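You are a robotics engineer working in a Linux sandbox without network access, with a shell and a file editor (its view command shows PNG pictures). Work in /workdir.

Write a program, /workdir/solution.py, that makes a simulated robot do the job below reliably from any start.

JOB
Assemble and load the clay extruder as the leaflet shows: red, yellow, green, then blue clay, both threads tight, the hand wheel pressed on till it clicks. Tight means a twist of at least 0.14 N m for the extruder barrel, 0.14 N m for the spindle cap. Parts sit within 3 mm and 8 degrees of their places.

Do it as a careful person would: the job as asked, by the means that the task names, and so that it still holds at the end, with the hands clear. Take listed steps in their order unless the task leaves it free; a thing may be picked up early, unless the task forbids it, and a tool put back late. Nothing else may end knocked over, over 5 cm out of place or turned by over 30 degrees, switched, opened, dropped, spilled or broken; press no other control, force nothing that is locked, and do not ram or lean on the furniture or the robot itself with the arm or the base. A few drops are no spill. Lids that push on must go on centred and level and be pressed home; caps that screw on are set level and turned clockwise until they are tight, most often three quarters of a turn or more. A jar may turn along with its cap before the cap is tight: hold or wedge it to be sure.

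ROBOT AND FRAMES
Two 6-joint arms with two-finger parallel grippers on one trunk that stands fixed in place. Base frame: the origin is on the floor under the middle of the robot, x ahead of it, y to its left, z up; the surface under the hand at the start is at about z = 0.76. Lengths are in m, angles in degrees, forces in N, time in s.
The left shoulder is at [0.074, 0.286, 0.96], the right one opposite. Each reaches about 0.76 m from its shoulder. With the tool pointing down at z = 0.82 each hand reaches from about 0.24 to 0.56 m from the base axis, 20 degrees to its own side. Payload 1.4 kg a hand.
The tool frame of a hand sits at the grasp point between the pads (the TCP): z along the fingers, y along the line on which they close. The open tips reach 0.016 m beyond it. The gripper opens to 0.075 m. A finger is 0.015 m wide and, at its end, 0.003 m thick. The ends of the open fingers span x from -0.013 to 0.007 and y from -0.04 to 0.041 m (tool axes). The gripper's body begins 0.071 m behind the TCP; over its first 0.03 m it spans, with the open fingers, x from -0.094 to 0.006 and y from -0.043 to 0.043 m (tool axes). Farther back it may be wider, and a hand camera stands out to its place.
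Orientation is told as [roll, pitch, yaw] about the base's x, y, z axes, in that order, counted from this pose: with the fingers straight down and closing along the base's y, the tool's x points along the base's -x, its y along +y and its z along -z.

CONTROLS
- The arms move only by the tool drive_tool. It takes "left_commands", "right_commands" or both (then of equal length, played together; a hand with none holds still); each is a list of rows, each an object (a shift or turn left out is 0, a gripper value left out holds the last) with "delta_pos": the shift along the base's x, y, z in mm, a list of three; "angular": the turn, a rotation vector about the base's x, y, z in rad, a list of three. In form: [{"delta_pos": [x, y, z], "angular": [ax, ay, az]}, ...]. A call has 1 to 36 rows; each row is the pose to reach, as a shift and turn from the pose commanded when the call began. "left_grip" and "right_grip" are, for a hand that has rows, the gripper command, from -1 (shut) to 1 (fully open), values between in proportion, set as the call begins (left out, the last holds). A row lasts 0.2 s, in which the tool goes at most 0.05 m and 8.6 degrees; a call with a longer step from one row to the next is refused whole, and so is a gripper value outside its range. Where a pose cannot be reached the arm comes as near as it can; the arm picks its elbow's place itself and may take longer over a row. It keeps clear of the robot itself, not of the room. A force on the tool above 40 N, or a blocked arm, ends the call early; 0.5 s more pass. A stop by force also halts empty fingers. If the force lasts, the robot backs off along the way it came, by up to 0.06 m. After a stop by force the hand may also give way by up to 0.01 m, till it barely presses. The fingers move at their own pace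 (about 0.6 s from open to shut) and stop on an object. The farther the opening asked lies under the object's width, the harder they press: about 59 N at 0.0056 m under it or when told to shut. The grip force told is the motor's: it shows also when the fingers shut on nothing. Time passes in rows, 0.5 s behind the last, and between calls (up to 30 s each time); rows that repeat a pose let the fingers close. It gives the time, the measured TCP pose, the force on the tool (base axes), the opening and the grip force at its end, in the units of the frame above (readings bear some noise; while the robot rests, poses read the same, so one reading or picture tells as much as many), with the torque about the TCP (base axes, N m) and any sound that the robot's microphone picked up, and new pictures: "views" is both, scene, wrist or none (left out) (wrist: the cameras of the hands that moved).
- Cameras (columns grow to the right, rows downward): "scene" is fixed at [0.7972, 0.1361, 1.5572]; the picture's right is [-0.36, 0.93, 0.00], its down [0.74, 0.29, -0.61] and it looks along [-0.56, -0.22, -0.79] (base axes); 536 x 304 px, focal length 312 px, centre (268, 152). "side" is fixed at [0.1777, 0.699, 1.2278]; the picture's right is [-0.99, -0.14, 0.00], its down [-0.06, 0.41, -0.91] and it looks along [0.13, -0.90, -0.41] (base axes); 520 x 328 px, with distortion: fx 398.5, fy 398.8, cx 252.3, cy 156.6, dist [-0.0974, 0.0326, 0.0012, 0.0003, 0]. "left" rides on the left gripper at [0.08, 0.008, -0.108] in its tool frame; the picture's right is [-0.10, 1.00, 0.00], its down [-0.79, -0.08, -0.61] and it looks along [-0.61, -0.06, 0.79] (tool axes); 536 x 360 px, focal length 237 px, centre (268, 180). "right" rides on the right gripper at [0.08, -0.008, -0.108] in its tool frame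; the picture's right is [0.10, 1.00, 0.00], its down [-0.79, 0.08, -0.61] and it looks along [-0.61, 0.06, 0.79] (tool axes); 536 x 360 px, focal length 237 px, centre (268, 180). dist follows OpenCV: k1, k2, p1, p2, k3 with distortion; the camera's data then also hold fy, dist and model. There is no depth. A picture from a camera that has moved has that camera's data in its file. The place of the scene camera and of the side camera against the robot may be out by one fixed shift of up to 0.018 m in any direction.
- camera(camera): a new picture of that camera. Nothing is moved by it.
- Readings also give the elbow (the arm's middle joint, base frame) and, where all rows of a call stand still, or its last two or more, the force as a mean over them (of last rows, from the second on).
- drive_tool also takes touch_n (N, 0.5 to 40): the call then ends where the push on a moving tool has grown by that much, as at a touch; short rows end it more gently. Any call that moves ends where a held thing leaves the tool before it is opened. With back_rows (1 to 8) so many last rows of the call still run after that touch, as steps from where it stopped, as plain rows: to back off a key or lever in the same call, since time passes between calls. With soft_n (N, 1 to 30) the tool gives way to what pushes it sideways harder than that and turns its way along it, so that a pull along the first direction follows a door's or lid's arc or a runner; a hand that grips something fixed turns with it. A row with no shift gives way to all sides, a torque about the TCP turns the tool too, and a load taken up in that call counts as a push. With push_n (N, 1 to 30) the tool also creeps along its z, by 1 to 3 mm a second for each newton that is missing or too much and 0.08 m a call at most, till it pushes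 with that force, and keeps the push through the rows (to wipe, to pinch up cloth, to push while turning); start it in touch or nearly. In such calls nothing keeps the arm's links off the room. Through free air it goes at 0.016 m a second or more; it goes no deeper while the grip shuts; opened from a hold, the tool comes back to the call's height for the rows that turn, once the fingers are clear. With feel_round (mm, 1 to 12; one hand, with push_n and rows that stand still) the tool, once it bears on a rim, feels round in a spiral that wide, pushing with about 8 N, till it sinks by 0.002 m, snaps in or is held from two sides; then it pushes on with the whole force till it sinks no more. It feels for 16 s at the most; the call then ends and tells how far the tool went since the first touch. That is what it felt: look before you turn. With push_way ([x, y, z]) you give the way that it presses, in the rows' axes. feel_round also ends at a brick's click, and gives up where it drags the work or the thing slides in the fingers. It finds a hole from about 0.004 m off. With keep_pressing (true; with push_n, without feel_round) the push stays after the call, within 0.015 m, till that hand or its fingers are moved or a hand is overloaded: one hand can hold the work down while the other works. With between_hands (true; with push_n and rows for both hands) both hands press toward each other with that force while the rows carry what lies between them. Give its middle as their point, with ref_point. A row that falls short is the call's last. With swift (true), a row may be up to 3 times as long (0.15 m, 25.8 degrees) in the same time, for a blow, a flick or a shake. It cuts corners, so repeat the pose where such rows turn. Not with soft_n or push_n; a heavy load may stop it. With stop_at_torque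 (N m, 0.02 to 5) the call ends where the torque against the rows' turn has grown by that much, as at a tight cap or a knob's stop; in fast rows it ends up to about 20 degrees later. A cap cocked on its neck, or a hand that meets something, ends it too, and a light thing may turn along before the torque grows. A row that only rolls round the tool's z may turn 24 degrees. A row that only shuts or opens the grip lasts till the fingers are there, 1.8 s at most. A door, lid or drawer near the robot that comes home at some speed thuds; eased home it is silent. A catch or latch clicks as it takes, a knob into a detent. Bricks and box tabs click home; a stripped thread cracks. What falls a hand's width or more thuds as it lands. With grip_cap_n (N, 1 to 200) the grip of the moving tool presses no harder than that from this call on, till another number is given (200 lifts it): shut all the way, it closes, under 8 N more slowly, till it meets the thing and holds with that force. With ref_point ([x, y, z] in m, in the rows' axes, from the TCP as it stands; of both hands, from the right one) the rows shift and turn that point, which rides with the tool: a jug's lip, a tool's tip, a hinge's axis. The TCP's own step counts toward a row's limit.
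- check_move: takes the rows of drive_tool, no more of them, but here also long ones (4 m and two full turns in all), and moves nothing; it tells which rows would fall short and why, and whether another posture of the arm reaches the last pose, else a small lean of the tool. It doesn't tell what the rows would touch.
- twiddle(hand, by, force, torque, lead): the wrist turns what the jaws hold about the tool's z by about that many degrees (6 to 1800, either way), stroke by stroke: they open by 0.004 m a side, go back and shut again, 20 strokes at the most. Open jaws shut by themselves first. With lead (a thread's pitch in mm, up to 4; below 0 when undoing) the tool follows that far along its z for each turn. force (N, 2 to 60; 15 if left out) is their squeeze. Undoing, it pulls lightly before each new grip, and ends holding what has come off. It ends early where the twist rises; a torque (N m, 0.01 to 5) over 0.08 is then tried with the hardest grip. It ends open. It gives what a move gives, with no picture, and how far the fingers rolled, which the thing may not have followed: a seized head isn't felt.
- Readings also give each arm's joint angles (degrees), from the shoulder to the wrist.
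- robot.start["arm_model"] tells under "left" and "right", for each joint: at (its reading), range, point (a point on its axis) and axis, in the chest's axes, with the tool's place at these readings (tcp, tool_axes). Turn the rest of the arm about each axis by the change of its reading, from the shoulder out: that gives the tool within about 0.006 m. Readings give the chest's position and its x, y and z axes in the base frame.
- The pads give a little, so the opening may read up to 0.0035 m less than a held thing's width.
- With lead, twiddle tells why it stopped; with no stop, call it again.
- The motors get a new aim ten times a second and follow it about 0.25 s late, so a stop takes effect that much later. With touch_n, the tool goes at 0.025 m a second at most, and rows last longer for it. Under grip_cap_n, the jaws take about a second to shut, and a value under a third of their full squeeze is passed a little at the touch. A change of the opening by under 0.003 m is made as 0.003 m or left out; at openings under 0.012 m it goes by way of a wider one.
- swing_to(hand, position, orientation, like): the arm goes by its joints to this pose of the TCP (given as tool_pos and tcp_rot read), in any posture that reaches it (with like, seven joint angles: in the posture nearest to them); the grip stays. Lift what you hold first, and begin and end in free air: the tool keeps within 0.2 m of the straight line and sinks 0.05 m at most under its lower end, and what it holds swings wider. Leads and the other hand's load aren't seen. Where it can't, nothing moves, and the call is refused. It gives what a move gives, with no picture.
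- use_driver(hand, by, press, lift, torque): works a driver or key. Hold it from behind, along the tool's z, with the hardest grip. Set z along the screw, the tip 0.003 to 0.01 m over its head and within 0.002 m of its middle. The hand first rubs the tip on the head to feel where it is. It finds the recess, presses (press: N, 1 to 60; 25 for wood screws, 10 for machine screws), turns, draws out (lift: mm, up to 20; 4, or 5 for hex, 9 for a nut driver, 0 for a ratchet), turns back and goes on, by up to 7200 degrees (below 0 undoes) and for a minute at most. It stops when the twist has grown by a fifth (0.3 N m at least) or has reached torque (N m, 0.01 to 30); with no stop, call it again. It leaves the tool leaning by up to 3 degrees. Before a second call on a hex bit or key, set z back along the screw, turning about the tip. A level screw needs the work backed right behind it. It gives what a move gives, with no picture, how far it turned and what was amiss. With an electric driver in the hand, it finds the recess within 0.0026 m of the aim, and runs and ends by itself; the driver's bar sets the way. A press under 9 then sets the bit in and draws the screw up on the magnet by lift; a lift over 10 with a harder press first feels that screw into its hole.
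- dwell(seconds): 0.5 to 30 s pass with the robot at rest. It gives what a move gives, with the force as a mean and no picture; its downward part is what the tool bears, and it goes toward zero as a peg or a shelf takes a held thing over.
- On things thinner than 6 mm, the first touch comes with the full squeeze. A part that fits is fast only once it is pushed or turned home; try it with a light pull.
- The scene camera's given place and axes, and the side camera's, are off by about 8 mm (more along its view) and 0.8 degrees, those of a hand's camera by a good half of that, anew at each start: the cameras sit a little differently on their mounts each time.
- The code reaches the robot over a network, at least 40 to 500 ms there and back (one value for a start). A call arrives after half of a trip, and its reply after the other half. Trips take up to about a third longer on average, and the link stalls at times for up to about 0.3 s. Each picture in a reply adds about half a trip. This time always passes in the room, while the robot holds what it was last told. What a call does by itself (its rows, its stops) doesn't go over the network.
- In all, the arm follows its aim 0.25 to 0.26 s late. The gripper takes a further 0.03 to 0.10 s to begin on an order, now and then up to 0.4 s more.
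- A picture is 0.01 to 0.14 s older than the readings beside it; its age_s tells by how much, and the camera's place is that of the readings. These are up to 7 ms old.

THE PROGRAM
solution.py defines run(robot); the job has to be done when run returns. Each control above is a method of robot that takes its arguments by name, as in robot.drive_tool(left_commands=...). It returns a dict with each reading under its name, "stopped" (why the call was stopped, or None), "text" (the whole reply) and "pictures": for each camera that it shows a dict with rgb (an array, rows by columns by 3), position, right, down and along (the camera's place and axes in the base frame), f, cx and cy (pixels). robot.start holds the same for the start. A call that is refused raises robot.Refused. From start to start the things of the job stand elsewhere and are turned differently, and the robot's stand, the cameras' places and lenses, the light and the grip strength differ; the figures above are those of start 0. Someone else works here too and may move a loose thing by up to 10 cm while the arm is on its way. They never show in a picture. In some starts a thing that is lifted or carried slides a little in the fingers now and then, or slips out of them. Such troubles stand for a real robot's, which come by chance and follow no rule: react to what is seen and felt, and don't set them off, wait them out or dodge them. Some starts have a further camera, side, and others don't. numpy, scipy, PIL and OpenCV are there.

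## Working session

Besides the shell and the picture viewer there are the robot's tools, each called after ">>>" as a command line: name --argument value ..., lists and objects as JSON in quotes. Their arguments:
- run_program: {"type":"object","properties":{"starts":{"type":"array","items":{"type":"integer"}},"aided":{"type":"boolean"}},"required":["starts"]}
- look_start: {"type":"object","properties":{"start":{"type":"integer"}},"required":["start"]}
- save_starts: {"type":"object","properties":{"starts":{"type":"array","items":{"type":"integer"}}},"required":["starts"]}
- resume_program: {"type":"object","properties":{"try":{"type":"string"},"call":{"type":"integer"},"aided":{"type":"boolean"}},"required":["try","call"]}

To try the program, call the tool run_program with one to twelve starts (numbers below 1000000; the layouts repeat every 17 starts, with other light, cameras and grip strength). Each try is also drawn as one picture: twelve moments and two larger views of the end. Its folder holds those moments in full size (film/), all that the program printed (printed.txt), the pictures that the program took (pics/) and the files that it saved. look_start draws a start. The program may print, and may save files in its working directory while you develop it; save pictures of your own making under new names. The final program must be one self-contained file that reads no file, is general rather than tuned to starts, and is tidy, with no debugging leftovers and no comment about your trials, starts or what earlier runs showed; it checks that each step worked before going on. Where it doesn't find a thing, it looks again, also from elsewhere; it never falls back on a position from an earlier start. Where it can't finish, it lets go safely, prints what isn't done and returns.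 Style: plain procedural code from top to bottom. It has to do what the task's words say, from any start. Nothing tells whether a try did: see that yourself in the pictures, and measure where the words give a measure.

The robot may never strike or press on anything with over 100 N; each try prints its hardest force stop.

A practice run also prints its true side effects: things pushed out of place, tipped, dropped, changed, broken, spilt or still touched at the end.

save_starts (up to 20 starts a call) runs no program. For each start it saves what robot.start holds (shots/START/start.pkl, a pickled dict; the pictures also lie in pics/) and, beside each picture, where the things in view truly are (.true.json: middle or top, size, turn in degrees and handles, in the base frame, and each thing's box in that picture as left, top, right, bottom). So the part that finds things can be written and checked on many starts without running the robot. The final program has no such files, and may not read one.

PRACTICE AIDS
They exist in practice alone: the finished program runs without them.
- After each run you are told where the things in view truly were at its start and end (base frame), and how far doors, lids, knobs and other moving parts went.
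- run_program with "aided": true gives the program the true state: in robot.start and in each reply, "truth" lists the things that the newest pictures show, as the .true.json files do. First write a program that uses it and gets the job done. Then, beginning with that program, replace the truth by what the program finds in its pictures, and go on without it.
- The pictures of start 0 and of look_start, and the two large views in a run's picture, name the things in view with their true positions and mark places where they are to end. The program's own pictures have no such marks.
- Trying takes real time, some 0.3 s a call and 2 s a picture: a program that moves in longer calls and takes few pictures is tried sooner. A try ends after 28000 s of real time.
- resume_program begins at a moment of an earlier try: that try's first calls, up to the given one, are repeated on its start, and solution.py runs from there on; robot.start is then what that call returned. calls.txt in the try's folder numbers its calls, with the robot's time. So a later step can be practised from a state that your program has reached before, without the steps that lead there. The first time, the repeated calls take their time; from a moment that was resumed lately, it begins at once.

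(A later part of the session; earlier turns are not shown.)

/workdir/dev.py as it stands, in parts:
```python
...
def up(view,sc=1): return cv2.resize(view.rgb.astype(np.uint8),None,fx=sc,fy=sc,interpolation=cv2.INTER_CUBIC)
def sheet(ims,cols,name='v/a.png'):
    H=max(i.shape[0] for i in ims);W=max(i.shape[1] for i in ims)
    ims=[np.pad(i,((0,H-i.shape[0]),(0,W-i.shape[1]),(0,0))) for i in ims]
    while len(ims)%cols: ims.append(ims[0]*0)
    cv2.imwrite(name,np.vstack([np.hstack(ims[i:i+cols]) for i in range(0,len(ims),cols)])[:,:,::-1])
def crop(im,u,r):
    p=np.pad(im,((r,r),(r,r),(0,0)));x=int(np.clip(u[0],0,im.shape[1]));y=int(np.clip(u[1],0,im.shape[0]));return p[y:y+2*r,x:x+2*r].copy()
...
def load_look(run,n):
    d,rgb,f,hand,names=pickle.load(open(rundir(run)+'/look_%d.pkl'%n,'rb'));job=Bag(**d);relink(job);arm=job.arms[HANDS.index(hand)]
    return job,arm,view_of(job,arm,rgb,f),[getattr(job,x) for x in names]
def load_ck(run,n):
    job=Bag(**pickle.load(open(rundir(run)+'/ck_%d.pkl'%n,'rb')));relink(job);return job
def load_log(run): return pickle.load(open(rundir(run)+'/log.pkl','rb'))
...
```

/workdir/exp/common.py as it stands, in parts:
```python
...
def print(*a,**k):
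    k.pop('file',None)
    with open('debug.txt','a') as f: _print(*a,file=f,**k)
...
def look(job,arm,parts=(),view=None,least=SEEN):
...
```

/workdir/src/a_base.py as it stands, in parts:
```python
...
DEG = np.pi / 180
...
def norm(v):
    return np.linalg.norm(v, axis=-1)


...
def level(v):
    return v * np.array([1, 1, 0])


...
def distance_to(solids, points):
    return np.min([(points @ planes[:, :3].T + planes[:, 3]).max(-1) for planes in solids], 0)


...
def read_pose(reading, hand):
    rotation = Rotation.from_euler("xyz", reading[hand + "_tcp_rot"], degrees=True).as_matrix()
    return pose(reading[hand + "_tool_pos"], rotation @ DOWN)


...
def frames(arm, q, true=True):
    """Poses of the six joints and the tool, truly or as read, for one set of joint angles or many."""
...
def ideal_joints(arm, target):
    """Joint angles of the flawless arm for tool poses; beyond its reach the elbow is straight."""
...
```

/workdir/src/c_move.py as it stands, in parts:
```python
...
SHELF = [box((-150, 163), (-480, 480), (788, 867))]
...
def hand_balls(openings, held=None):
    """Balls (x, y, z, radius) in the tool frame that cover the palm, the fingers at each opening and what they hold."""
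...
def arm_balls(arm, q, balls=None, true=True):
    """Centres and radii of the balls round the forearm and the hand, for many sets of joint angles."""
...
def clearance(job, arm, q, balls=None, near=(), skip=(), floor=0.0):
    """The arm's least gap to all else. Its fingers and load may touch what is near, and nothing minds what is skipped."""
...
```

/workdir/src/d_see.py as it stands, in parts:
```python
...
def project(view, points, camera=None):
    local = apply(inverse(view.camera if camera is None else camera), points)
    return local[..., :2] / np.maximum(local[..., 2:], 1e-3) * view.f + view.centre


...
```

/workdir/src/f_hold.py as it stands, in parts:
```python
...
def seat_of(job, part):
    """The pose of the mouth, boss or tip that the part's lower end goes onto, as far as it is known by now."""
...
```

```bash
cd /workdir && awk '/mount red loose t=380/{f=1} /mount yellow/{f=0} f' runs/043_start5/debug.txt | cut -c1-170 | head -120
```

```text
== checkpoint 200 mount red loose t=380
  look 202 right {'mat': 0.94, 'stand': 0.89, 'barrel': 0.79} [-1.2 -0.2  0.3 -0.2  0.1  0.1] [] 0.1s
  MOVED 204 t=388 burnt clay offcut [0.71, -0.36, 0.766] 5 nearest old [ 0.69  -0.326  0.764]
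  look 205 right {'mat': 0.88, 'stand': 0.92, 'barrel': 0.69} [-0.4 -0.1  0.2 -0.1 -0.   0.1] [] 0.1s
close red 0.56 [-0.22  0.29  0.02] 179.58
close yellow 0.48 [-1.95  1.25 -0.02] 179.89
grip red right 30 1.8 0.94
  look 207 right {'mat': 0.95, 'stand': 0.86, 'barrel': 0.65, 'red': 0.89} [ 0.  -0.1 -0.2  0.   0.  -0. ] [array([0.2, 0.8, 0.2])] 0.2s
  look 209 right {'mat': 0.91, 'stand': 0.78, 'barrel': 0.0, 'red': 0.83} [-0.4 -0.5  0.3  0.  -0.  -0.1] [array([ 0.1, -0.3,  0. ])] 0.1s
pick red 0 [0.24 0.56 1.6 ]
closed red 18.6 13.9 6
  look 217 left {'mat': 0.94, 'stand': 0.83, 'barrel': 0.81, 'red': 0.84} [-0.9 -0.1 -0.   0.2  0.1 -0. ] [array([-0.5, -0. , -0.7])] 0.2s
  look 218 right {'mat': 0.95, 'stand': 0.78, 'barrel': 0.72, 'red': 0.79} [-1.1 -0.4 -0.1 -0.3  0.1 -0. ] [array([-0.2, -0.1, -0.3])] 0.1s
align red 35.41 [2.09 1.75 0.  ] 2.8
  look 226 left {'mat': 0.93, 'stand': 0.85, 'barrel': 0.81, 'red': 0.85} [-0.1  0.   0.   0.   0.   0. ] [array([-0.5, -0.2, -0.2])] 0.1s
  look 227 right {'mat': 0.95, 'stand': 0.76, 'barrel': 0.75, 'red': 0.76} [-0.3 -0.1 -0.1 -0.1 -0.  -0.1] [array([ 0. , -0.2, -0.1])] 0.2s
align red 9.43 [-0.3   0.74  0.  ] 2.18
  look 234 left {'mat': 0.93, 'stand': 0.83, 'barrel': 0.79, 'red': 0.84} [-0.1 -0.   0.   0.   0.   0. ] [array([-0.1, -0. , -0.2])] 0.1s
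  look 235 right {'mat': 0.95, 'stand': 0.73, 'barrel': 0.74, 'red': 0.75} [-0.2 -0.1 -0.2 -0.  -0.  -0. ] [array([-0. , -0.1, -0.1])] 0.1s
align red 10.52 [-0.49  0.08  0.  ] 1.52
set red 2.65 5.34
set red 3.21 5.34
set red 3.3 5.34
  look 243 left {'mat': 0.9, 'stand': 0.83, 'barrel': 0.81, 'red': 0.81} [ 0.   0.   0.2 -0.  -0.   0. ] [array([0.1, 0. , 0.6])] 0.2s
  look 244 right {'mat': 0.95, 'stand': 0.78, 'barrel': 0.76, 'red': 0.72} [ 0.2 -0.6 -0.2 -0.   0.1 -0.2] [array([ 0.3, -1. , -0.7])] 0.1s
set in red 3.34 [-0.19  0.5   3.34]
  look 246 left {'mat': 0.91, 'stand': 0.82, 'barrel': 0.81, 'red': 0.82} [-0.1  0.1  0.   0.   0.   0. ] [array([-0.1, -0. , -0.5])] 0.2s
  look 247 right {'mat': 0.93, 'stand': 0.78, 'barrel': 0.7, 'red': 0.79} [-0.3  0.4 -0.2 -0.1 -0.   0.1] [array([-0.3,  0.6,  0. ])] 0.2s
align red 0.81 [-0.73  0.13 -0.  ] 2.02
  look 251 left {'mat': 0.91, 'stand': 0.83, 'barrel': 0.83, 'red': 0.84} [-0.  0.  0.  0.  0.  0.] [array([-0. , -0. , -0.1])] 0.1s
  look 252 right {'mat': 0.95, 'stand': 0.76, 'barrel': 0.72, 'red': 0.79} [-0.1 -0.  -0.1  0.   0.  -0. ] [array([-0.1,  0.1, -0. ])] 0.2s
align red 1.35 [-0.12  0.13 -0.  ] 2.16
set red 3.22 5.44
set red 3.28 5.44
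set red 3.46 5.44
  look 259 left {'mat': 0.91, 'stand': 0.83, 'barrel': 0.81, 'red': 0.79} [-0.1 -0.   0.1 -0.   0.   0. ] [array([-0.4, -0.2,  0.5])] 0.1s
  look 260 right {'mat': 0.95, 'stand': 0.78, 'barrel': 0.73, 'red': 0.72} [-0.1 -0.1 -0.3 -0.   0.  -0. ] [array([-0.1, -0.3, -0.5])] 0.1s
set in red 3.22 [0.3  0.69 3.22]
back off left 2 16.0 15.97 31.23
  look 265 left {'mat': 0.91, 'stand': 0.9, 'barrel': 0.8, 'red': 0.82} [-0.   0.5  0.1  0.2  0.1  0.1] [array([ 0.8,  0.2, -0.3])] 0.2s
  look 266 right {'mat': 0.94, 'stand': 0.76, 'barrel': 0.71, 'red': 0.82} [-0.1  0.   0.  -0.1 -0.   0. ] [array([-0.2, -0. , -0.3])] 0.1s
align red -0.89 [-0.73 -0.2   0.  ] 3.0
  look 270 left {'mat': 0.92, 'stand': 0.9, 'barrel': 0.8, 'red': 0.77} [-0.1 -0.1  0.2  0.   0.   0. ] [array([ 1. , -0.1, -0. ])] 0.1s
  look 271 right {'mat': 0.94, 'stand': 0.73, 'barrel': 0.71, 'red': 0.79} [-0.3 -0.4 -0.1 -0.1  0.1 -0. ] [array([-0.2, -0.5, -0.5])] 0.1s
align red 37.88 [-1.6  0.4  0. ] 0.67
  look 281 left {'mat': 0.92, 'stand': 0.89, 'barrel': 0.81, 'red': 0.74} [-0.  -0.   0.1  0.   0.   0. ] [array([-0.5, -0.2,  0.5])] 0.1s
  look 282 right {'mat': 0.94, 'stand': 0.78, 'barrel': 0.75, 'red': 0.8} [-0.2 -0.1 -0.1 -0.1  0.  -0.1] [array([-0.2, -0.3, -0.5])] 0.1s
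align red 8.91 [ 1.13  1.22 -0.  ] 0.27
  look 291 left {'mat': 0.92, 'stand': 0.89, 'barrel': 0.81, 'red': 0.77} [-0.  0.  0.  0.  0. -0.] [array([0.2, 0. , 0.3])] 0.1s
  look 292 right {'mat': 0.94, 'stand': 0.76, 'barrel': 0.72, 'red': 0.8} [-0.1 -0.2  0.  -0.1  0.  -0. ] [array([-0.1, -0.2, -0.4])] 0.1s
align red 9.76 [ 0.25  0.85 -0.  ] 0.07
  look 300 left {'mat': 0.92, 'stand': 0.9, 'barrel': 0.81, 'red': 0.74} [ 0.  -0.   0.1  0.  -0.  -0. ] [array([-0.2, -0. , -0.2])] 0.2s
  look 301 right {'mat': 0.95, 'stand': 0.76, 'barrel': 0.76, 'red': 0.82} [-0.4  0.3  0.1 -0.   0.   0.1] [array([-0.2,  0.7, -0. ])] 0.1s
align red 9.95 [ 0.42 -0.12 -0.  ] 0.44
set red 2.02 5.76
set red 3.0 5.76
set red 3.1 5.76
  look 309 left {'mat': 0.91, 'stand': 0.9, 'barrel': 0.81, 'red': 0.73} [-0.1 -0.   0.1  0.   0.  -0. ] [array([-0.3, -0.1,  0.2])] 0.1s
  look 310 right {'mat': 0.94, 'stand': 0.79, 'barrel': 0.76, 'red': 0.82} [ 0.  -0.2 -0.6 -0.   0.1 -0.1] [array([-0.2, -0.6, -0.6])] 0.1s
set in red 1.85 [-0.6  -0.87  1.85]
  look 313 left {'mat': 0.88, 'stand': 0.78, 'barrel': 0.83, 'red': 0.85} [-0.6 -0.3 -0.   0.1  0.1 -0.1] [array([-0. ,  0.1, -0.1])] 0.1s
  look 314 right {'mat': 0.94, 'stand': 0.77, 'barrel': 0.74, 'red': 0.81} [-0.1  0.2 -0.1 -0.  -0.   0. ] [array([-0.1,  0.2,  0. ])] 0.1s
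align red 5.07 [-2.5  -2.42 -0.  ] 0.93
  look 319 left {'mat': 0.88, 'stand': 0.8, 'barrel': 0.8, 'red': 0.8} [-0.1 -0.   0.   0.   0.   0. ] [array([ 0. , -0. ,  0.3])] 0.1s
  look 320 right {'mat': 0.93, 'stand': 0.78, 'barrel': 0.75, 'red': 0.82} [ 0.3 -0.9 -0.1 -0.   0.  -0.2] [array([ 0.4, -1.3, -0.4])] 0.1s
align red 4.87 [-1.23  0.87  0.  ] 1.81
  look 324 left {'mat': 0.88, 'stand': 0.78, 'barrel': 0.81, 'red': 0.84} [-0.  0.  0.  0. -0.  0.] [array([0.1, 0.1, 0.2])] 0.2s
  look 325 right {'mat': 0.96, 'stand': 0.78, 'barrel': 0.77, 'red': 0.79} [-0.3  0.3  0.1  0.   0.   0.1] [array([-0.3,  0.4, -0.1])] 0.1s
align red 6.12 [-0.96 -0.55  0.  ] 1.55
  look 329 left {'mat': 0.88, 'stand': 0.77, 'barrel': 0.8, 'red': 0.86} [-0.  0. -0.  0.  0.  0.] [array([-0.5, -0.3, -0.1])] 0.1s
  look 330 right {'mat': 0.95, 'stand': 0.78, 'barrel': 0.73, 'red': 0.8} [-0.3  0.3 -0.2 -0.   0.   0.1] [array([-0.2,  0.5,  0. ])] 0.1s
align red 6.72 [0.05 0.11 0.  ] 1.82
set red 2.93 5.4
set red 2.97 5.4
set red 3.09 5.4
  look 337 left {'mat': 0.87, 'stand': 0.78, 'barrel': 0.79, 'red': 0.8} [-0.1  0.1 -0.   0.   0.   0. ] [array([-0.2, -0.1,  0.1])] 0.1s
  look 338 right {'mat': 0.93, 'stand': 0.77, 'barrel': 0.74, 'red': 0.72} [-0.2 -0.1 -0.3 -0.   0.1 -0.1] [array([-0.1, -0.3, -0.5])] 0.2s
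set in red 3.41 [0.09 0.06 3.41]
!! TROUBLE 339 t=555 red the red would not go into its seat ['mount', 'set_in']
red: the red would not go into its seat
back off right 24 32.0 1.34 33.7
  look 344 left {'mat': 0.92, 'stand': 0.91, 'barrel': 0.82} [ 0.2 -0.3  0.1 -0.1 -0.4 -0.2] [] 0.1s
== checkpoint 344 mount red held t=564
  look 347 left {'mat': 0.92, 'stand': 0.87, 'barrel': 0.8, 'red': 0.77} [-0.4 -0.5 -0.2  0.   0.  -0.2] [array([0.5, 0.4, 0.2])] 0.1s
  look 348 right {'mat': 0.94, 'stand': 0.79, 'barrel': 0.68, 'red': 0.79} [ 0.3 -1.   0.1 -0.2  0.  -0.1] [array([ 0.6, -1.1, -0.5])] 0.1s
align red 29.46 [-2.86  0.5  -0.  ] 0.74
  look 352 left {'mat': 0.92, 'stand': 0.86, 'barrel': 0.81, 'red': 0.76} [-0.1 -0.   0.   0.  -0.  -0. ] [array([-0.2, -0.2, -0.4])] 0.2s
  look 353 right {'mat': 0.95, 'stand': 0.77, 'barrel': 0.71, 'red': 0.77} [-0.6  0.6 -0.2  0.   0.1  0.1] [array([-0.7,  0.9, -0.1])] 0.2s
align red 13.38 [-0.03 -1.02 -0.  ] 1.52
  look 358 left {'mat': 0.93, 'stand': 0.87, 'barrel': 0.81, 'red': 0.79} [-0.  0. -0.  0. -0. -0.] [array([-0.2, -0.2,  0.3])] 0.2s
  look 359 right {'mat': 0.95, 'stand': 0.78, 'barrel': 0.73, 'red': 0.76} [-0.1  0.1 -0.  -0.  -0.   0. ] [array([-0.1,  0.1, -0.2])] 0.1s
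align red 13.72 [-0.43  0.07 -0.  ] 1.67
set red 2.28 5.35
set red 3.27 5.35
set red 3.32 5.35
  look 366 left {'mat': 0.93, 'stand': 0.85, 'barrel': 0.82, 'red': 0.83} [-0.1 -0.1 -0.   0.  -0.  -0. ] [array([-0. , -0.1,  0.5])] 0.2s
  look 367 right {'mat': 0.94, 'stand': 0.79, 'barrel': 0.72, 'red': 0.72} [-0.4  0.3 -0.1 -0.   0.1  0. ] [array([-0.4,  0.3, -0.5])] 0.2s
set in red 3.26 [-0.18  0.43  3.26]
  look 370 left {'mat': 0.94, 'stand': 0.9, 'barrel': 0.8, 'red': 0.84} [-1.  -0.4 -0.2 -0.2  0.3 -0.1] [array([-0.2, -0.1, -0.4])] 0.1s
  look 371 right {'mat': 0.95, 'stand': 0.75, 'barrel': 0.74, 'red': 0.75} [-0.   0.1  0.  -0.  -0.  -0. ] [array([0.1, 0.1, 0.1])] 0.1s
align red 9.07 [-0.91  0.23  0.  ] 1.23
  look 374 left {'mat': 0.94, 'stand': 0.91, 'barrel': 0.8, 'red': 0.82} [-0.  0.  0. -0.  0. -0.] [array([-0.1, -0.1, -0.1])] 0.1s
  look 375 right {'mat': 0.94, 'stand': 0.74, 'barrel': 0.73, 'red': 0.71} [-0.2 -0.  -0.1 -0.   0.   0. ] [array([-0.1,  0. , -0.1])] 0.1s
align red 9.12 [-0.98 -0.27  0.  ] 0.23
  look 380 left {'mat': 0.94, 'stand': 0.9, 'barrel': 0.82, 'red': 0.84} [ 0.  0.  0. -0.  0.  0.] [array([-0.2, -0.2,  0.1])] 0.1s
  look 381 right {'mat': 0.95, 'stand': 0.73, 'barrel': 0.73, 'red': 0.69} [ 0.1 -0.5  0.  -0.   0.  -0.1] [array([ 0.5, -0.5, -0.1])] 0.1s
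align red 9.47 [-1.17  0.09 -0.  ] 0.74
  look 386 left {'mat': 0.94, 'stand': 0.92, 'barrel': 0.82, 'red': 0.85} [-0. -0.  0. -0.  0. -0.] [array([ 0.1,  0.1, -0.2])] 0.1s
  look 387 right {'mat': 0.95, 'stand': 0.76, 'barrel': 0.75, 'red': 0.73} [-0.2  0.2  0.   0.   0.   0. ] [array([-0.2,  0.3,  0.1])] 0.1s
align red 9.3 [-0.38 -0.33 -0.  ] 0.32
set red 3.02 5.51
set red 3.17 5.51
set red 3.27 5.51
  look 394 left {'mat': 0.94, 'stand': 0.91, 'barrel': 0.81, 'red': 0.8} [-0.  -0.  -0.1 -0.   0.  -0. ] [array([-0.1, -0.1,  0.3])] 0.1s
  look 395 right {'mat': 0.95, 'stand': 0.78, 'barrel': 0.74, 'red': 0.71} [ 0.  -0.4 -0.2 -0.   0.1 -0.1] [array([ 0.2, -0.4, -0.5])] 0.1s
set in red 3.37 [-0.13 -0.21  3.37]
  look 399 left {'mat': 0.92, 'stand': 0.89, 'barrel': 0.84, 'red': 0.82} [-0.2  0.4 -0.5  0.1  0.1  0.2] [array([ 0. , -0.1, -0.1])] 0.1s
  look 400 right {'mat': 0.95, 'stand': 0.77, 'barrel': 0.77, 'red': 0.79} [-0.2  0.4 -0.  -0.  -0.   0.1] [array([-0.3,  0.4, -0.1])] 0.1s
align red 6.46 [-0.69 -0.37 -0.  ] 1.06
  look 402 left {'mat': 0.91, 'stand': 0.88, 'barrel': 0.83, 'red': 0.82} [-0.1 -0.  -0.   0.  -0.   0. ] [array([-0.1, -0.1, -0. ])] 0.1s
```

```bash
cd /workdir && cat t56.py looks.py t41.py; ls runs/043_start5 | head -100 | tr '\n' ' '
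```

```text
from dev import *
import re
ims=[]
for run,n in [(a.split(',')[0],int(a.split(',')[1])) for a in sys.argv[1:]]:
    job,arm,view,parts=load_look(run,n);v=look(job,arm,parts,view);print(n,v.support,v.camera[:3,3]-place_of(job.barrel))
    u=project(v,place_of(job.barrel));im=crop(up(v,3),u*3,200)[::-1,::-1];ims.append(im)
sheet(ims,4)
import sys,cv2,glob,numpy as np
d=glob.glob('runs/%s_*'%sys.argv[1].split(':')[0]) if ':' not in sys.argv[1] else glob.glob('runs/%s_start%s'%tuple(sys.argv[1].split(':')))
sc=float(sys.argv[2]);cols=int(sys.argv[3]);ims=[]
for n in sys.argv[4:]:
    n,*c=n.split(',');im=cv2.imread('%s/look_%s.jpg'%(d[0],n))
    if c: x0,y0,x1,y1=map(int,c);im=im[y0:y1,x0:x1]
    im=cv2.resize(im,None,fx=sc,fy=sc,interpolation=cv2.INTER_AREA if sc<1 else cv2.INTER_CUBIC);cv2.putText(im,n,(4,16),0,.55,(0,255,255),1);ims.append(im)
H=max(i.shape[0] for i in ims);W=max(i.shape[1] for i in ims);ims=[np.pad(i,((0,H-i.shape[0]),(0,W-i.shape[1]),(0,0))) for i in ims]
while len(ims)%cols: ims.append(ims[0]*0)
cv2.imwrite('v/a.png',np.vstack([np.hstack(ims[i:i+cols]) for i in range(0,len(ims),cols)]))
from dev import *
L=load_log(sys.argv[1]);a,b=int(sys.argv[2]),int(sys.argv[3])
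for e in L:
    if a<=e['n']<=b:
        r=e['r'];k=e['args'];h='left' if ('left_commands' in k or k.get('hand')=='left' or k.get('camera')=='left') else 'right'
        rows=k.get(h+'_commands',[])
        print(e['n'],e['call'][:5],h[0],len(rows),np.round(rows[-1]['delta_pos']) if rows else (k.get('position') or ''),'g',k.get(h+'_grip',''),'t',r.get('time_s'),r.get(h+'_tool_pos'),r.get(h+'_joint angles'),r.get(h+'_force'),r.get(h+'_gripper_width'),(r.get('stopped') or '')[:50],r.get('heard',''))
calls.txt ck_200.pkl ck_27.pkl ck_344.pkl ck_447.pkl ck_495.pkl ck_538.pkl ck_574.pkl ck_608.pkl ck_656.pkl ck_810.pkl ck_97.pkl debug.txt film film.png log.pkl look_10.jpg look_10.pkl look_102.jpg look_102.pkl look_104.jpg look_104.pkl look_106.jpg look_106.pkl look_111.jpg look_111.pkl look_112.jpg look_112.pkl look_12.jpg look_12.pkl look_122.jpg look_122.pkl look_123.jpg look_123.pkl look_127.jpg look_127.pkl look_128.jpg look_128.pkl look_134.jpg look_134.pkl look_15.jpg look_15.pkl look_18.jpg look_18.pkl look_198.jpg look_198.pkl look_20.jpg look_20.pkl look_200.jpg look_200.pkl look_202.jpg look_202.pkl look_205.jpg look_205.pkl look_207.jpg look_207.pkl look_209.jpg look_209.pkl look_217.jpg look_217.pkl look_218.jpg look_218.pkl look_226.jpg look_226.pkl look_227.jpg look_227.pkl look_23.jpg look_23.pkl look_234.jpg look_234.pkl look_235.jpg look_235.pkl look_243.jpg look_243.pkl look_244.jpg look_244.pkl look_246.jpg look_246.pkl look_247.jpg look_247.pkl look_25.jpg look_25.pkl look_251.jpg look_251.pkl look_252.jpg look_252.pkl look_259.jpg look_259.pkl look_260.jpg look_260.pkl look_265.jpg look_265.pkl look_266.jpg look_266.pkl look_27.jpg look_27.pkl look_270.jpg look_270.pkl look_271.jpg look_271.pkl 
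```

```bash
cd /workdir && cat > t70.py <<'E'
from dev import *
ims=[]
for run,n in [(a.split(',')[0],int(a.split(',')[1])) for a in sys.argv[1:]]:
    job,arm,view,parts=load_look(run,n);v=look(job,arm,parts,view);print(n,v.support)
    u=project(v,seat_of(job,parts[0])[:3,3]);k=6
    im=up(v,k)
    ims.append(crop(im,u*k,220)[::-1,::-1])
sheet(ims,3)
E
cat dev.py; OMP_NUM_THREADS=1 python t70.py 043:5,243 043:5,244 043:5,259 043:5,309 043:5,337 043:5,394
```

```text
import glob
for f in sorted(glob.glob('/workdir/src/[a-x]_*.py')): exec(compile(open(f).read(),f,'exec'))
import pickle,time,sys
np.set_printoptions(precision=4,suppress=True,linewidth=170)
def draw(im,uv,col,sc=1):
    for u in uv:
        if abs(u).max()<5000: cv2.circle(im,(int((u[0]+.5)*sc),int((u[1]+.5)*sc)),1,col,-1)
def up(view,sc=1): return cv2.resize(view.rgb.astype(np.uint8),None,fx=sc,fy=sc,interpolation=cv2.INTER_CUBIC)
def sheet(ims,cols,name='v/a.png'):
    H=max(i.shape[0] for i in ims);W=max(i.shape[1] for i in ims)
    ims=[np.pad(i,((0,H-i.shape[0]),(0,W-i.shape[1]),(0,0))) for i in ims]
    while len(ims)%cols: ims.append(ims[0]*0)
    cv2.imwrite(name,np.vstack([np.hstack(ims[i:i+cols]) for i in range(0,len(ims),cols)])[:,:,::-1])
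def crop(im,u,r):
    p=np.pad(im,((r,r),(r,r),(0,0)));x=int(np.clip(u[0],0,im.shape[1]));y=int(np.clip(u[1],0,im.shape[0]));return p[y:y+2*r,x:x+2*r].copy()
def blank_job(st):
    job=Bag(random=np.random.default_rng(0),cov=np.zeros((0,0)),things=[]);job.arms=[new_arm(job,st,h) for h in HANDS];return job
def start(S): return pickle.load(open('/workdir/shots/%d/start.pkl'%S,'rb'))
def relink(job):
    correct(job,np.zeros(len(job.cov)))
    for t in job.things:
        t.shape=dict(die=DIE,barrel=BARREL,piston=PISTON,cap=CAP,wheel=WHEEL,stand=STAND,mat=MAT,**{c:PELLET for c in COLOURS}).get(t.name)
def rundir(run): return glob.glob('/workdir/runs/%s_start%s'%(tuple(run.split(':')) if ':' in run else (run,'*')))[0]
def view_of(job,arm,rgb,f):
    c=frames(arm,arm.q,False)[6]@arm.mount
    return new_view(job,arm,dict(rgb=rgb,f=f,cx=268,cy=180,position=c[:3,3],right=c[:3,0],down=c[:3,1],along=c[:3,2]))
def load_look(run,n):
    d,rgb,f,hand,names=pickle.load(open(rundir(run)+'/look_%d.pkl'%n,'rb'));job=Bag(**d);relink(job);arm=job.arms[HANDS.index(hand)]
    return job,arm,view_of(job,arm,rgb,f),[getattr(job,x) for x in names]
def load_ck(run,n):
    job=Bag(**pickle.load(open(rundir(run)+'/ck_%d.pkl'%n,'rb')));relink(job);return job
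def load_log(run): return pickle.load(open(rundir(run)+'/log.pkl','rb'))
def refresh(job):
    j=Bag(cov=np.zeros((0,0)),things=[]);new_parts(j)
    for a,b in zip(job.parts,j.parts):
        for k,v in vars(b).items():
            if k not in('pose','parent','slots','state','turned'): setattr(a,k,v)
243 {'mat': np.float64(0.9056698493102697), 'stand': np.float64(0.8338849447137953), 'barrel': np.float64(0.8099761843865004), 'red': np.float64(0.8032045769024767)}
244 {'mat': np.float64(0.9534134418532801), 'stand': np.float64(0.7839302399450656), 'barrel': np.float64(0.7658839170664906), 'red': np.float64(0.7172327818088651)}
259 {'mat': np.float64(0.9082303727448869), 'stand': np.float64(0.8335395599950083), 'barrel': np.float64(0.810743049933181), 'red': np.float64(0.8032385682403238)}
309 {'mat': np.float64(0.9116154537247809), 'stand': np.float64(0.8962257928753378), 'barrel': np.float64(0.8083416917297641), 'red': np.float64(0.7278024539167633)}
337 {'mat': np.float64(0.8662280265950424), 'stand': np.float64(0.7783696942308613), 'barrel': np.float64(0.7879899241483939), 'red': np.float64(0.7940916565257139)}
394 {'mat': np.float64(0.9418626968229787), 'stand': np.float64(0.9107688526727142), 'barrel': np.float64(0.80795742871302), 'red': np.float64(0.7936742542568206)}
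```

View /workdir/v/a.png

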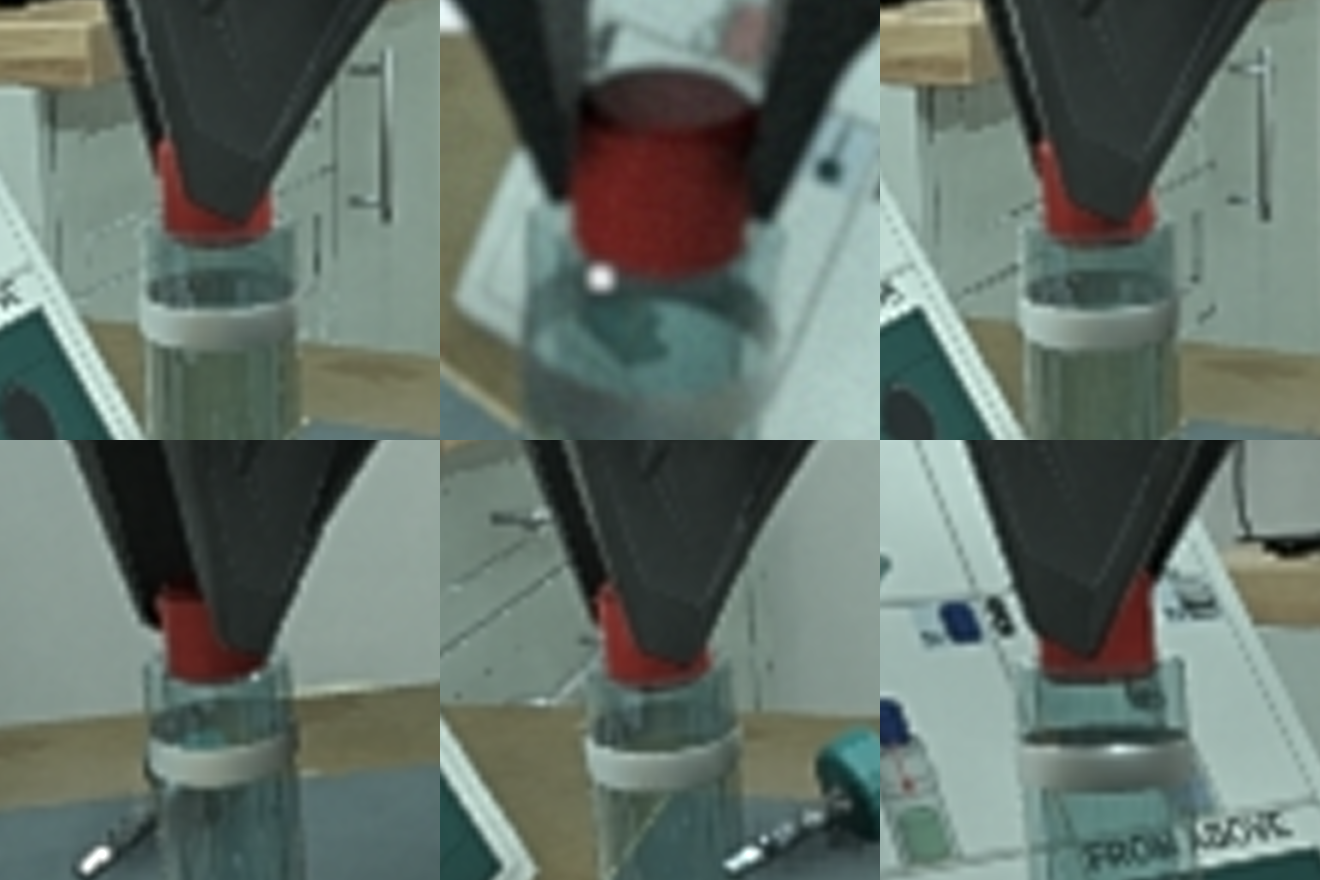

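```bash
cd /workdir && python - <<'E'
import glob,re,collections
D=collections.defaultdict(list)
for f in sorted(glob.glob('runs/04[0-3]_*/debug.txt')+glob.glob('runs/03[6-9]_*/debug.txt')):
    last=None
    for l in open(f):
        m=re.match(r'set (\w+) ([-\d.]+) ([-\d.]+)',l)
        if m: last=float(m[3])
        m=re.match(r'set in (\w+) ([-\d.]+) \[(.*)\]',l)
        if m:
            v=[float(x) for x in m[3].split()];n=m[1]
            n='pellet' if n in('red','yellow','green','blue') else n
            D[n].append((float(m[2]),last,round((v[0]**2+v[1]**2)**.5,1),f[5:-10]))
for n,v in D.items():
    v.sort();print(n,len(v))
    print('  ',[(a,b,c,d) for a,b,c,d in v if a<.72*b or c>1.8])
    print('  ',[round(a,1) for a,b,c,d in v])
E
```

```text
die 31
   [(0.99, 1.93, 0.4, '040_start8'), (1.39, 2.81, 0.8, '043_start9'), (1.58, 4.15, 0.3, '039_start4'), (2.14, 3.07, 1.1, '039_start6'), (2.49, 3.68, 0.7, '040_start3'), (2.55, 5.0, 0.4, '043_start15'), (3.27, 5.0, 1.3, '040_start15'), (3.42, 4.77, 1.6, '039_start2')]
   [1.0, 1.4, 1.6, 2.0, 2.0, 2.1, 2.2, 2.4, 2.5, 2.5, 2.6, 2.6, 2.7, 2.9, 3.1, 3.1, 3.3, 3.3, 3.4, 3.5, 3.5, 3.6, 3.7, 3.7, 3.7, 3.9, 4.0, 4.1, 4.3, 4.3, 4.8]
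barrel 28
   [(-1.53, 7.3, 5.0, '043_start12'), (-1.06, 8.0, 0.8, '037_start4'), (-0.79, 8.0, 0.4, '037_start4'), (-0.57, 8.0, 0.4, '037_start4')]
   [-1.5, -1.1, -0.8, -0.6, 5.3, 5.6, 5.9, 5.9, 6.2, 6.7, 6.9, 6.9, 6.9, 6.9, 7.0, 7.0, 7.0, 7.1, 7.1, 7.1, 7.1, 7.2, 7.2, 7.2, 7.3, 7.4, 7.4, 7.4]
pellet 88
   [(1.85, 5.76, 1.1, '043_start5'), (3.04, 5.28, 0.0, '043_start5'), (3.22, 5.44, 0.8, '043_start5'), (3.25, 5.19, 0.7, '043_start5'), (3.26, 5.35, 0.5, '043_start5'), (3.34, 5.34, 0.5, '043_start5'), (3.34, 5.5, 0.3, '043_start5'), (3.37, 5.51, 0.2, '043_start5'), (3.41, 5.4, 0.1, '043_start5'), (3.59, 5.51, 0.5, '043_start5'), (3.84, 8.0, 1.4, '043_start12')]
   [1.9, 3.0, 3.2, 3.2, 3.3, 3.3, 3.3, 3.4, 3.4, 3.6, 3.8, 4.3, 4.7, 4.8, 4.9, 5.0, 5.1, 5.3, 5.3, 5.4, 5.5, 5.5, 5.5, 5.5, 5.5, 5.5, 5.6, 5.6, 5.6, 5.7, 5.8, 5.9, 5.9, 5.9, 5.9, 6.0, 6.0, 6.0, 6.2, 6.2, 6.2, 6.3, 6.3, 6.4, 6.5, 6.5, 6.6, 6.6, 6.6, 6.7, 6.8, 6.8, 6.8, 6.8, 6.9, 6.9, 6.9, 7.0, 7.0, 7.1, 7.1, 7.3, 7.3, 7.3, 7.4, 7.4, 7.4, 7.4, 7.5, 7.5, 7.6, 7.6, 7.8, 7.8, 7.8, 7.9, 7.9, 8.1, 8.1, 8.2, 8.2, 8.4, 8.4, 8.6, 8.8, 9.1, 9.2, 9.2]
piston 16
   [(3.76, 5.24, 1.1, '043_start15'), (4.33, 6.15, 0.4, '043_start9')]
   [3.8, 3.8, 3.9, 3.9, 4.1, 4.3, 4.3, 4.5, 4.7, 4.8, 5.3, 6.4, 6.5, 6.6, 6.7, 7.7]
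cap 15
   [(6.62, 6.0, 2.8, '037_start13')]
   [4.6, 5.4, 5.4, 5.5, 5.5, 5.5, 5.6, 5.6, 5.7, 5.7, 5.8, 5.8, 5.8, 5.9, 6.6]
wheel 13
   []
   [6.2, 7.3, 7.3, 7.6, 7.9, 7.9, 8.2, 8.9, 9.1, 9.2, 9.2, 9.2, 9.3]
```

```bash
cd /workdir && OMP_NUM_THREADS=1 python t41.py 043:12 318 356 | cut -c1-260; awk '/mount green/{f=1} f' runs/043_start12/debug.txt | cut -c1-220 | head -40
```

```text
318 camer l 0  g  t None None None None None  
319 drive r 11 [118.  57. -63.] g  t 538.9 [0.4918, -0.0875, 0.898] [15.0, 35.4, 0.0, 83.6, 40.7, 43.8, -61.3] [-3.3, -0.6, -0.2] 0.0436  
320 camer r 0  g  t None None None None None  
321 drive r 14 [-236. -178.  -54.] g  t 542.7 [0.2543, -0.2634, 0.8429] [5.2, -13.1, 0.0, 148.1, 33.8, 71.8, -52.6] [-3.3, -0.9, 0.0] 0.0436  
322 camer r 0  g  t None None None None None  
323 camer r 0  g  t None None None None None  
324 drive r 17 [-21.  16.   1.] g  t 546.0 [0.2305, -0.2621, 0.8426] [9.3, -13.9, 0.0, 148.6, 35.1, 82.3, -16.8] [4.3, -2.2, 0.5] 0.0436  
325 drive l 17 [-118.  379.  131.] g  t 549.9 [0.294, 0.3945, 0.9997] [-22.0, -4.4, 0.0, 103.5, 70.2, 89.9, -0.1] [-0.2, -0.3, 0.5] 0.0414  
326 swing r 0 [0.23106905128583474, -0.2622783096946493, 0.8429465289801732] g  t 550.7 [0.23, -0.2618, 0.8425] [9.3, -13.9, 0.0, 148.6, 35.1, 82.2, -16.2] [-1.1, -0.1, -0.5] 0.0436  
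327 drive r 11 [  63. -133.  153.] g  t 553.5 [0.2933, -0.3949, 0.9968] [-22.1, -3.5, 0.0, 103.3, 70.7, 90.0, 0.0] [1.0, 0.9, -1.0] 0.0436  
328 drive l 12 [  22. -303.  -66.] g -0.8933333333333333 t 556.8 [0.3152, 0.0918, 0.9289] [29.0, 23.1, 0.0, 90.6, 73.2, 83.4, 62.7] [-2.7, 0.6, -0.8] 0.0048  
329 camer r 0  g  t None None None None None  
330 camer l 0  g  t None None None None None  
331 drive r 18 [ -30.  140. -148.] g  t 561.4 [0.2636, -0.2561, 0.8475] [0.1, -7.5, 0.0, 143.3, 41.8, 60.7, -82.8] [0.2, 0.1, -0.7] 0.0436  
332 camer r 0  g  t None None None None None  
333 drive r 21 [-28. -33.  -8.] g  t 565.8 [0.2282, -0.2819, 0.8432] [0.7, -10.9, 0.0, 146.5, 38.2, 80.6, -15.1] [3.8, -2.4, 0.5] 0.0436  
334 drive l 12 [-23. 303.  65.] g  t 568.8 [0.293, 0.3942, 0.9978] [-22.1, -4.5, 0.0, 104.0, 70.0, 89.9, -0.1] [-1.3, 0.1, -0.8] 0.0048  
335 swing r 0 [0.22863773257584932, -0.2816627624697275, 0.8434003803759722] g  t 569.6 [0.2278, -0.2816, 0.8431] [0.7, -10.9, 0.0, 146.5, 38.2, 80.5, -14.8] [1.3, -0.5, -0.1] 0.0436  
336 camer r 0  g  t None None None None None  
337 drive r 11 [  65. -113.  153.] g  t 572.4 [0.2925, -0.3939, 0.993] [-22.0, -4.0, 0.0, 104.6, 69.7, 90.1, 0.0] [-1.7, 1.1, -1.7] 0.0436  
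338 drive l 14 [  56. -355.  -68.] g -0.8933333333333333 t 576.1 [0.3487, 0.0397, 0.9291] [35.7, 33.4, 0.0, 73.4, 76.4, 89.0, 66.2] [0.6, -1.0, -0.4] 0.0048  
339 camer l 0  g  t None None None None None  
340 drive r 18 [ -57.  147. -156.] g  t 580.6 [0.2341, -0.2472, 0.8389] [13.7, -12.6, 0.0, 148.3, 39.6, 72.7, -69.5] [-1.9, -0.6, -0.3] 0.0436  
341 camer r 0  g  t None None None None None  
342 drive r 20 [  3. -29.  13.] g  t 584.7 [0.2492, -0.2694, 0.8542] [11.8, -17.3, 0.0, 148.2, 33.0, 89.5, -13.5] [3.8, 1.4, -0.1] 0.0436  
343 camer r 0  g  t None None None None None  
344 drive l 14 [-56. 355.  67.] g  t 588.2 [0.2964, 0.3973, 0.994] [-22.1, -3.0, 0.0, 103.5, 69.7, 90.4, 0.3] [1.2, 0.1, 0.7] 0.0048  
345 swing r 0 [0.25082065832770806, -0.26905953340262684, 0.8552887442397817] g  t 589.0 [0.2485, -0.2689, 0.8539] [11.8, -17.3, 0.0, 148.2, 33.1, 89.5, -12.7] [-1.9, -0.2, 0.2] 0.0436  
346 drive r 11 [  44. -126.  141.] g  t 591.8 [0.2942, -0.3943, 0.9964] [-21.8, -3.7, 0.0, 103.6, 70.3, 90.4, 0.4] [0.4, -0.3, -0.1] 0.0436  
347 drive l 13 [  36. -306.  -70.] g -0.8933333333333333 t 595.3 [0.3283, 0.0891, 0.9254] [31.9, 28.8, 0.0, 82.3, 75.4, 87.9, 44.6] [-0.8, 0.4, -0.6] 0.0048  
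348 camer l 0  g  t None None None None None  
349 drive r 13 [ -17.  111. -157.] g  t 598.8 [0.2759, -0.2845, 0.839] [-0.9, -9.0, 0.0, 146.2, 29.4, 72.8, -46.1] [-0.3, -0.5, -1.0] 0.0436  
350 camer r 0  g  t None None None None None  
351 camer r 0  g  t None None None None None  
352 drive r 13 [-48.  55.  14.] g  t 602.2 [0.243, -0.253, 0.8464] [10.4, -11.2, 0.0, 145.7, 34.4, 84.6, -3.0] [1.1, -2.1, -4.5] 0.0436  
353 drive l 13 [-37. 306.  71.] g  t 605.4 [0.2933, 0.3953, 0.9972] [-22.0, -4.0, 0.0, 103.6, 70.3, 90.3, -0.2] [-0.6, 1.0, -0.3] 0.0048  
== checkpoint 320 mount green loose t=539
  look 323 right {'mat': 0.95, 'stand': 0.73, 'barrel': 0.0} [ 0.4  0.   0.2  0.  -0.1  0. ] [] 1.2s
  REACH 324 row 6 (row 6: the arm would meet the robot's body; short by 0.003 m and 8.0 degrees)
!! TROUBLE 324 t=546 green the right arm was stopped: row 6 (row 6: the arm would meet the robot's body; short by 0.003 m and 8.0 degrees) ['mount', 'fetch', 'locate', 'look_closely', 'come_close', 'go_and_face', 'travel
green: the right arm was stopped: row 6 (row 6: the arm would meet the robot's body; short by 0.003 m and 8.0 degrees)
  look 330 left {'mat': 0.95, 'stand': 0.94, 'barrel': 0.8} [-0.3 -0.4  0.2 -0.1 -0.3 -0.1] [] 0.1s
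== checkpoint 330 mount green loose t=557
  look 332 right {'mat': 0.94, 'stand': 0.85, 'barrel': 0.0} [ 0.4  0.   0.  -0.  -0.1  0.1] [] 1.3s
  REACH 333 row 11 (row 11: the arm would meet the robot's body; short by 0.001 m and 9.0 degrees)
!! TROUBLE 333 t=566 green the right arm was stopped: row 11 (row 11: the arm would meet the robot's body; short by 0.001 m and 9.0 degrees) ['mount', 'fetch', 'locate', 'look_closely', 'come_close', 'go_and_face', 'trav
green: the right arm was stopped: row 11 (row 11: the arm would meet the robot's body; short by 0.001 m and 9.0 degrees)
  look 339 left {'mat': 0.96, 'stand': 0.9, 'barrel': 0.83} [-1.2 -0.2  0.6 -0.  -0.1 -0.3] [] 0.1s
== checkpoint 339 mount green loose t=576
  look 341 right {'mat': 0.94, 'stand': 0.88, 'barrel': 0.0} [ 0.3  0.3  0.1  0.1 -0.1  0.1] [] 1.4s
  REACH 342 row 9 (row 9: the arm would meet the robot's body; short by 0.003 m and 5.0 degrees)
!! TROUBLE 343 t=585 green the right arm was stopped: row 9 (row 9: the arm would meet the robot's body; short by 0.003 m and 5.0 degrees) ['mount', 'fetch', 'locate', 'look_closely', 'come_close', 'go_and_face', 'travel
green: the right arm was stopped: row 9 (row 9: the arm would meet the robot's body; short by 0.003 m and 5.0 degrees)
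  look 348 left {'mat': 0.96, 'stand': 0.92, 'barrel': 0.8} [-0.1 -0.6 -0.1 -0.1 -0.3 -0.1] [] 0.1s
== checkpoint 348 mount green loose t=595
  look 351 right {'mat': 0.98, 'stand': 0.9, 'barrel': 0.0} [ 0.2  0.1  0.   0.  -0.   0. ] [] 1.4s
  REACH 352 row 6 (row 6: the arm would meet the robot's body; short by 0.006 m and 5.0 degrees)
!! TROUBLE 352 t=602 green the right arm was stopped: row 6 (row 6: the arm would meet the robot's body; short by 0.006 m and 5.0 degrees) ['mount', 'fetch', 'locate', 'look_closely', 'come_close', 'go_and_face', 'travel
green: the right arm was stopped: row 6 (row 6: the arm would meet the robot's body; short by 0.006 m and 5.0 degrees)
green: it found no way there; nothing moved
green: it found no way there; nothing moved
green: it found no way there; nothing moved
green: it found no way there; nothing moved
green: it found no way there; nothing moved
green: it found no way there; nothing moved
gave up on the green; not done: green, blue, piston, cap, wheel
withdrawing: it found no way there; nothing moved
== end t=605 cpu=76 mem=422
```

```bash
cd /workdir && cat > t71.py <<'E'
from dev import *
job=load_ck('043:12',330);L=load_log('043:12');arm=job.arms[1];print(arm.base)
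for e in L:
    if e['n'] in (324,333,342,352):
        q=ideal_joints(arm,read_pose(e['r'],'right'));ch=frames(arm,q,False)
        c,r=arm_balls(arm,q,hand_balls(.043),False);c=c[0]
        d=norm(level(c-arm.base))-r;d[:5]=1;i=d.argmin()
        a,b=ch[1][:3,3],ch[2][:3,3];t=np.clip((c-a)@(b-a)/norm(b-a)**2,0,1);d2=norm(c-a-t[:,None]*(b-a))-r;d2[:5]=1;j=d2.argmin()
        print(e['n'],(q/DEG).round(),'axis gap',d[i].round(4),i,c[i],'upper',d2[j].round(4),j,t[j].round(2),'shelf',(distance_to(SHELF,c)-r).min().round(4), clearance(job,arm,q))
E
OMP_NUM_THREADS=1 python t71.py; cat exp/e30.py exp/e31.py; grep -l "would meet" runs/*/debug.txt | xargs grep -c "REACH.*would meet"
```

```text
[ 0.0603 -0.3     0.96  ]
324 [  9. -14.  59. -55.   8.  17.] axis gap 0.062 19 [ 0.1407 -0.3161  0.9346] upper 0.0486 19 0.0 shelf 0.033 [0.0364]
333 [  1. -11.  57. -52.   9.  15.] axis gap 0.0604 19 [ 0.1374 -0.3228  0.9408] upper 0.0445 19 0.0 shelf 0.0404 [0.0364]
342 [ 12. -17.  58. -57.   0.  13.] axis gap 0.0674 19 [ 0.147  -0.3114  0.9392] upper 0.052 19 0.0 shelf 0.0448 [0.0482]
352 [ 10. -11.  56. -56.   5.   3.] axis gap 0.0654 19 [ 0.1446 -0.2861  0.9394] upper 0.0486 19 0.0 shelf 0.0477 [0.0404]
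def run(robot):
    job=new_job(Rec(robot));L,R=job.arms;rnd=np.random.default_rng(1);out=[]
    job.stand.state='loose'
    try:
      for place,yaw,lean in (((.42,-.03,.97),35,30),((.45,-.05,.98),30,80),((.35,-.15,1.0),10,0)):
        park(job,L)
        travel(job,R,joints_for(R,pose(place,tool_rotation(yaw*DEG,lean*DEG)))[0]);travel(job,L,np.array([25,-4,14,-20,0,0])*DEG)
        k=0
        while k<60:
            p=np.array(place)+rnd.normal(size=3)*.05+[-.05,-.02,.04]
            q,room=joints_for(L,pose(p,tool_rotation(bearing(p-L.base)+rnd.uniform(-80,80)*DEG,rnd.uniform(-30,85)*DEG)))
            if room<8*DEG: continue
            k+=1
            Q=np.vstack([L.aim,L.aim+(q-L.aim)*np.r_[np.linspace(.1,.5,5),np.linspace(.52,1,31)][:,None]])
            T=frames(L,Q,False)[6];tw=[twist_between(T[0],t) for t in T[1:]]
            r=robot.check_move(left_commands=[{"delta_pos":(t[:3]/MM).tolist(),"angular":t[3:].tolist()} for t in tw])
            out.append((Q[1:],R.q.copy(),r['text']))
            if k<3: print(r['text'][:600])
    except Exception: oops()
    pickle.dump((out,L.base,R.base,L.mount,R.mount),open('probe.pkl','wb'))
def run(robot):
    job=new_job(Rec(robot));out=[]
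    for arm in job.arms: park(job,arm);set_grip(job,arm,.044,rows=3)
    rng=np.random.default_rng(0);arm=job.arms[0];now=frames(arm,arm.aim,False)[6]
    while len(out)<500:
        t=pose([rng.uniform(.19,.28),rng.uniform(-.2,.35),rng.uniform(.775,.84)],turn(rng.normal(size=3)*.08)@tool_rotation(rng.uniform(-np.pi,np.pi),rng.uniform(-55,55)*DEG))
        q=ideal_joints(arm,t)
        if slack(q)<3*DEG or norm((frames(arm,q,False)[6]-t)[:3,3])>MM: continue
        b=hand_balls(.044);d=distance_to(SHELF,apply(t,b[:,:3]))-b[:,3]
        if not -.015<d.min()<.04: continue
        tws=[twist_between(now,x) for x in (shifted(t,[.07,0,.07]),shifted(t,[.03,0,.03]),t)]
        try: r=robot.check_move(left_commands=[{"delta_pos":(w[:3]/MM).tolist(),"angular":w[3:].tolist()} for w in tws])['text']
        except robot.Refused as e: r='REF'+str(e)
        out.append((t,q,r))
    pickle.dump(out,open('probe.pkl','wb'))
runs/036_start10/debug.txt:1
runs/037_start13/debug.txt:3
runs/037_start4/debug.txt:1
runs/038_start10/debug.txt:0
runs/039_start0/debug.txt:1
runs/040_start12/debug.txt:4
runs/043_start12/debug.txt:4
```

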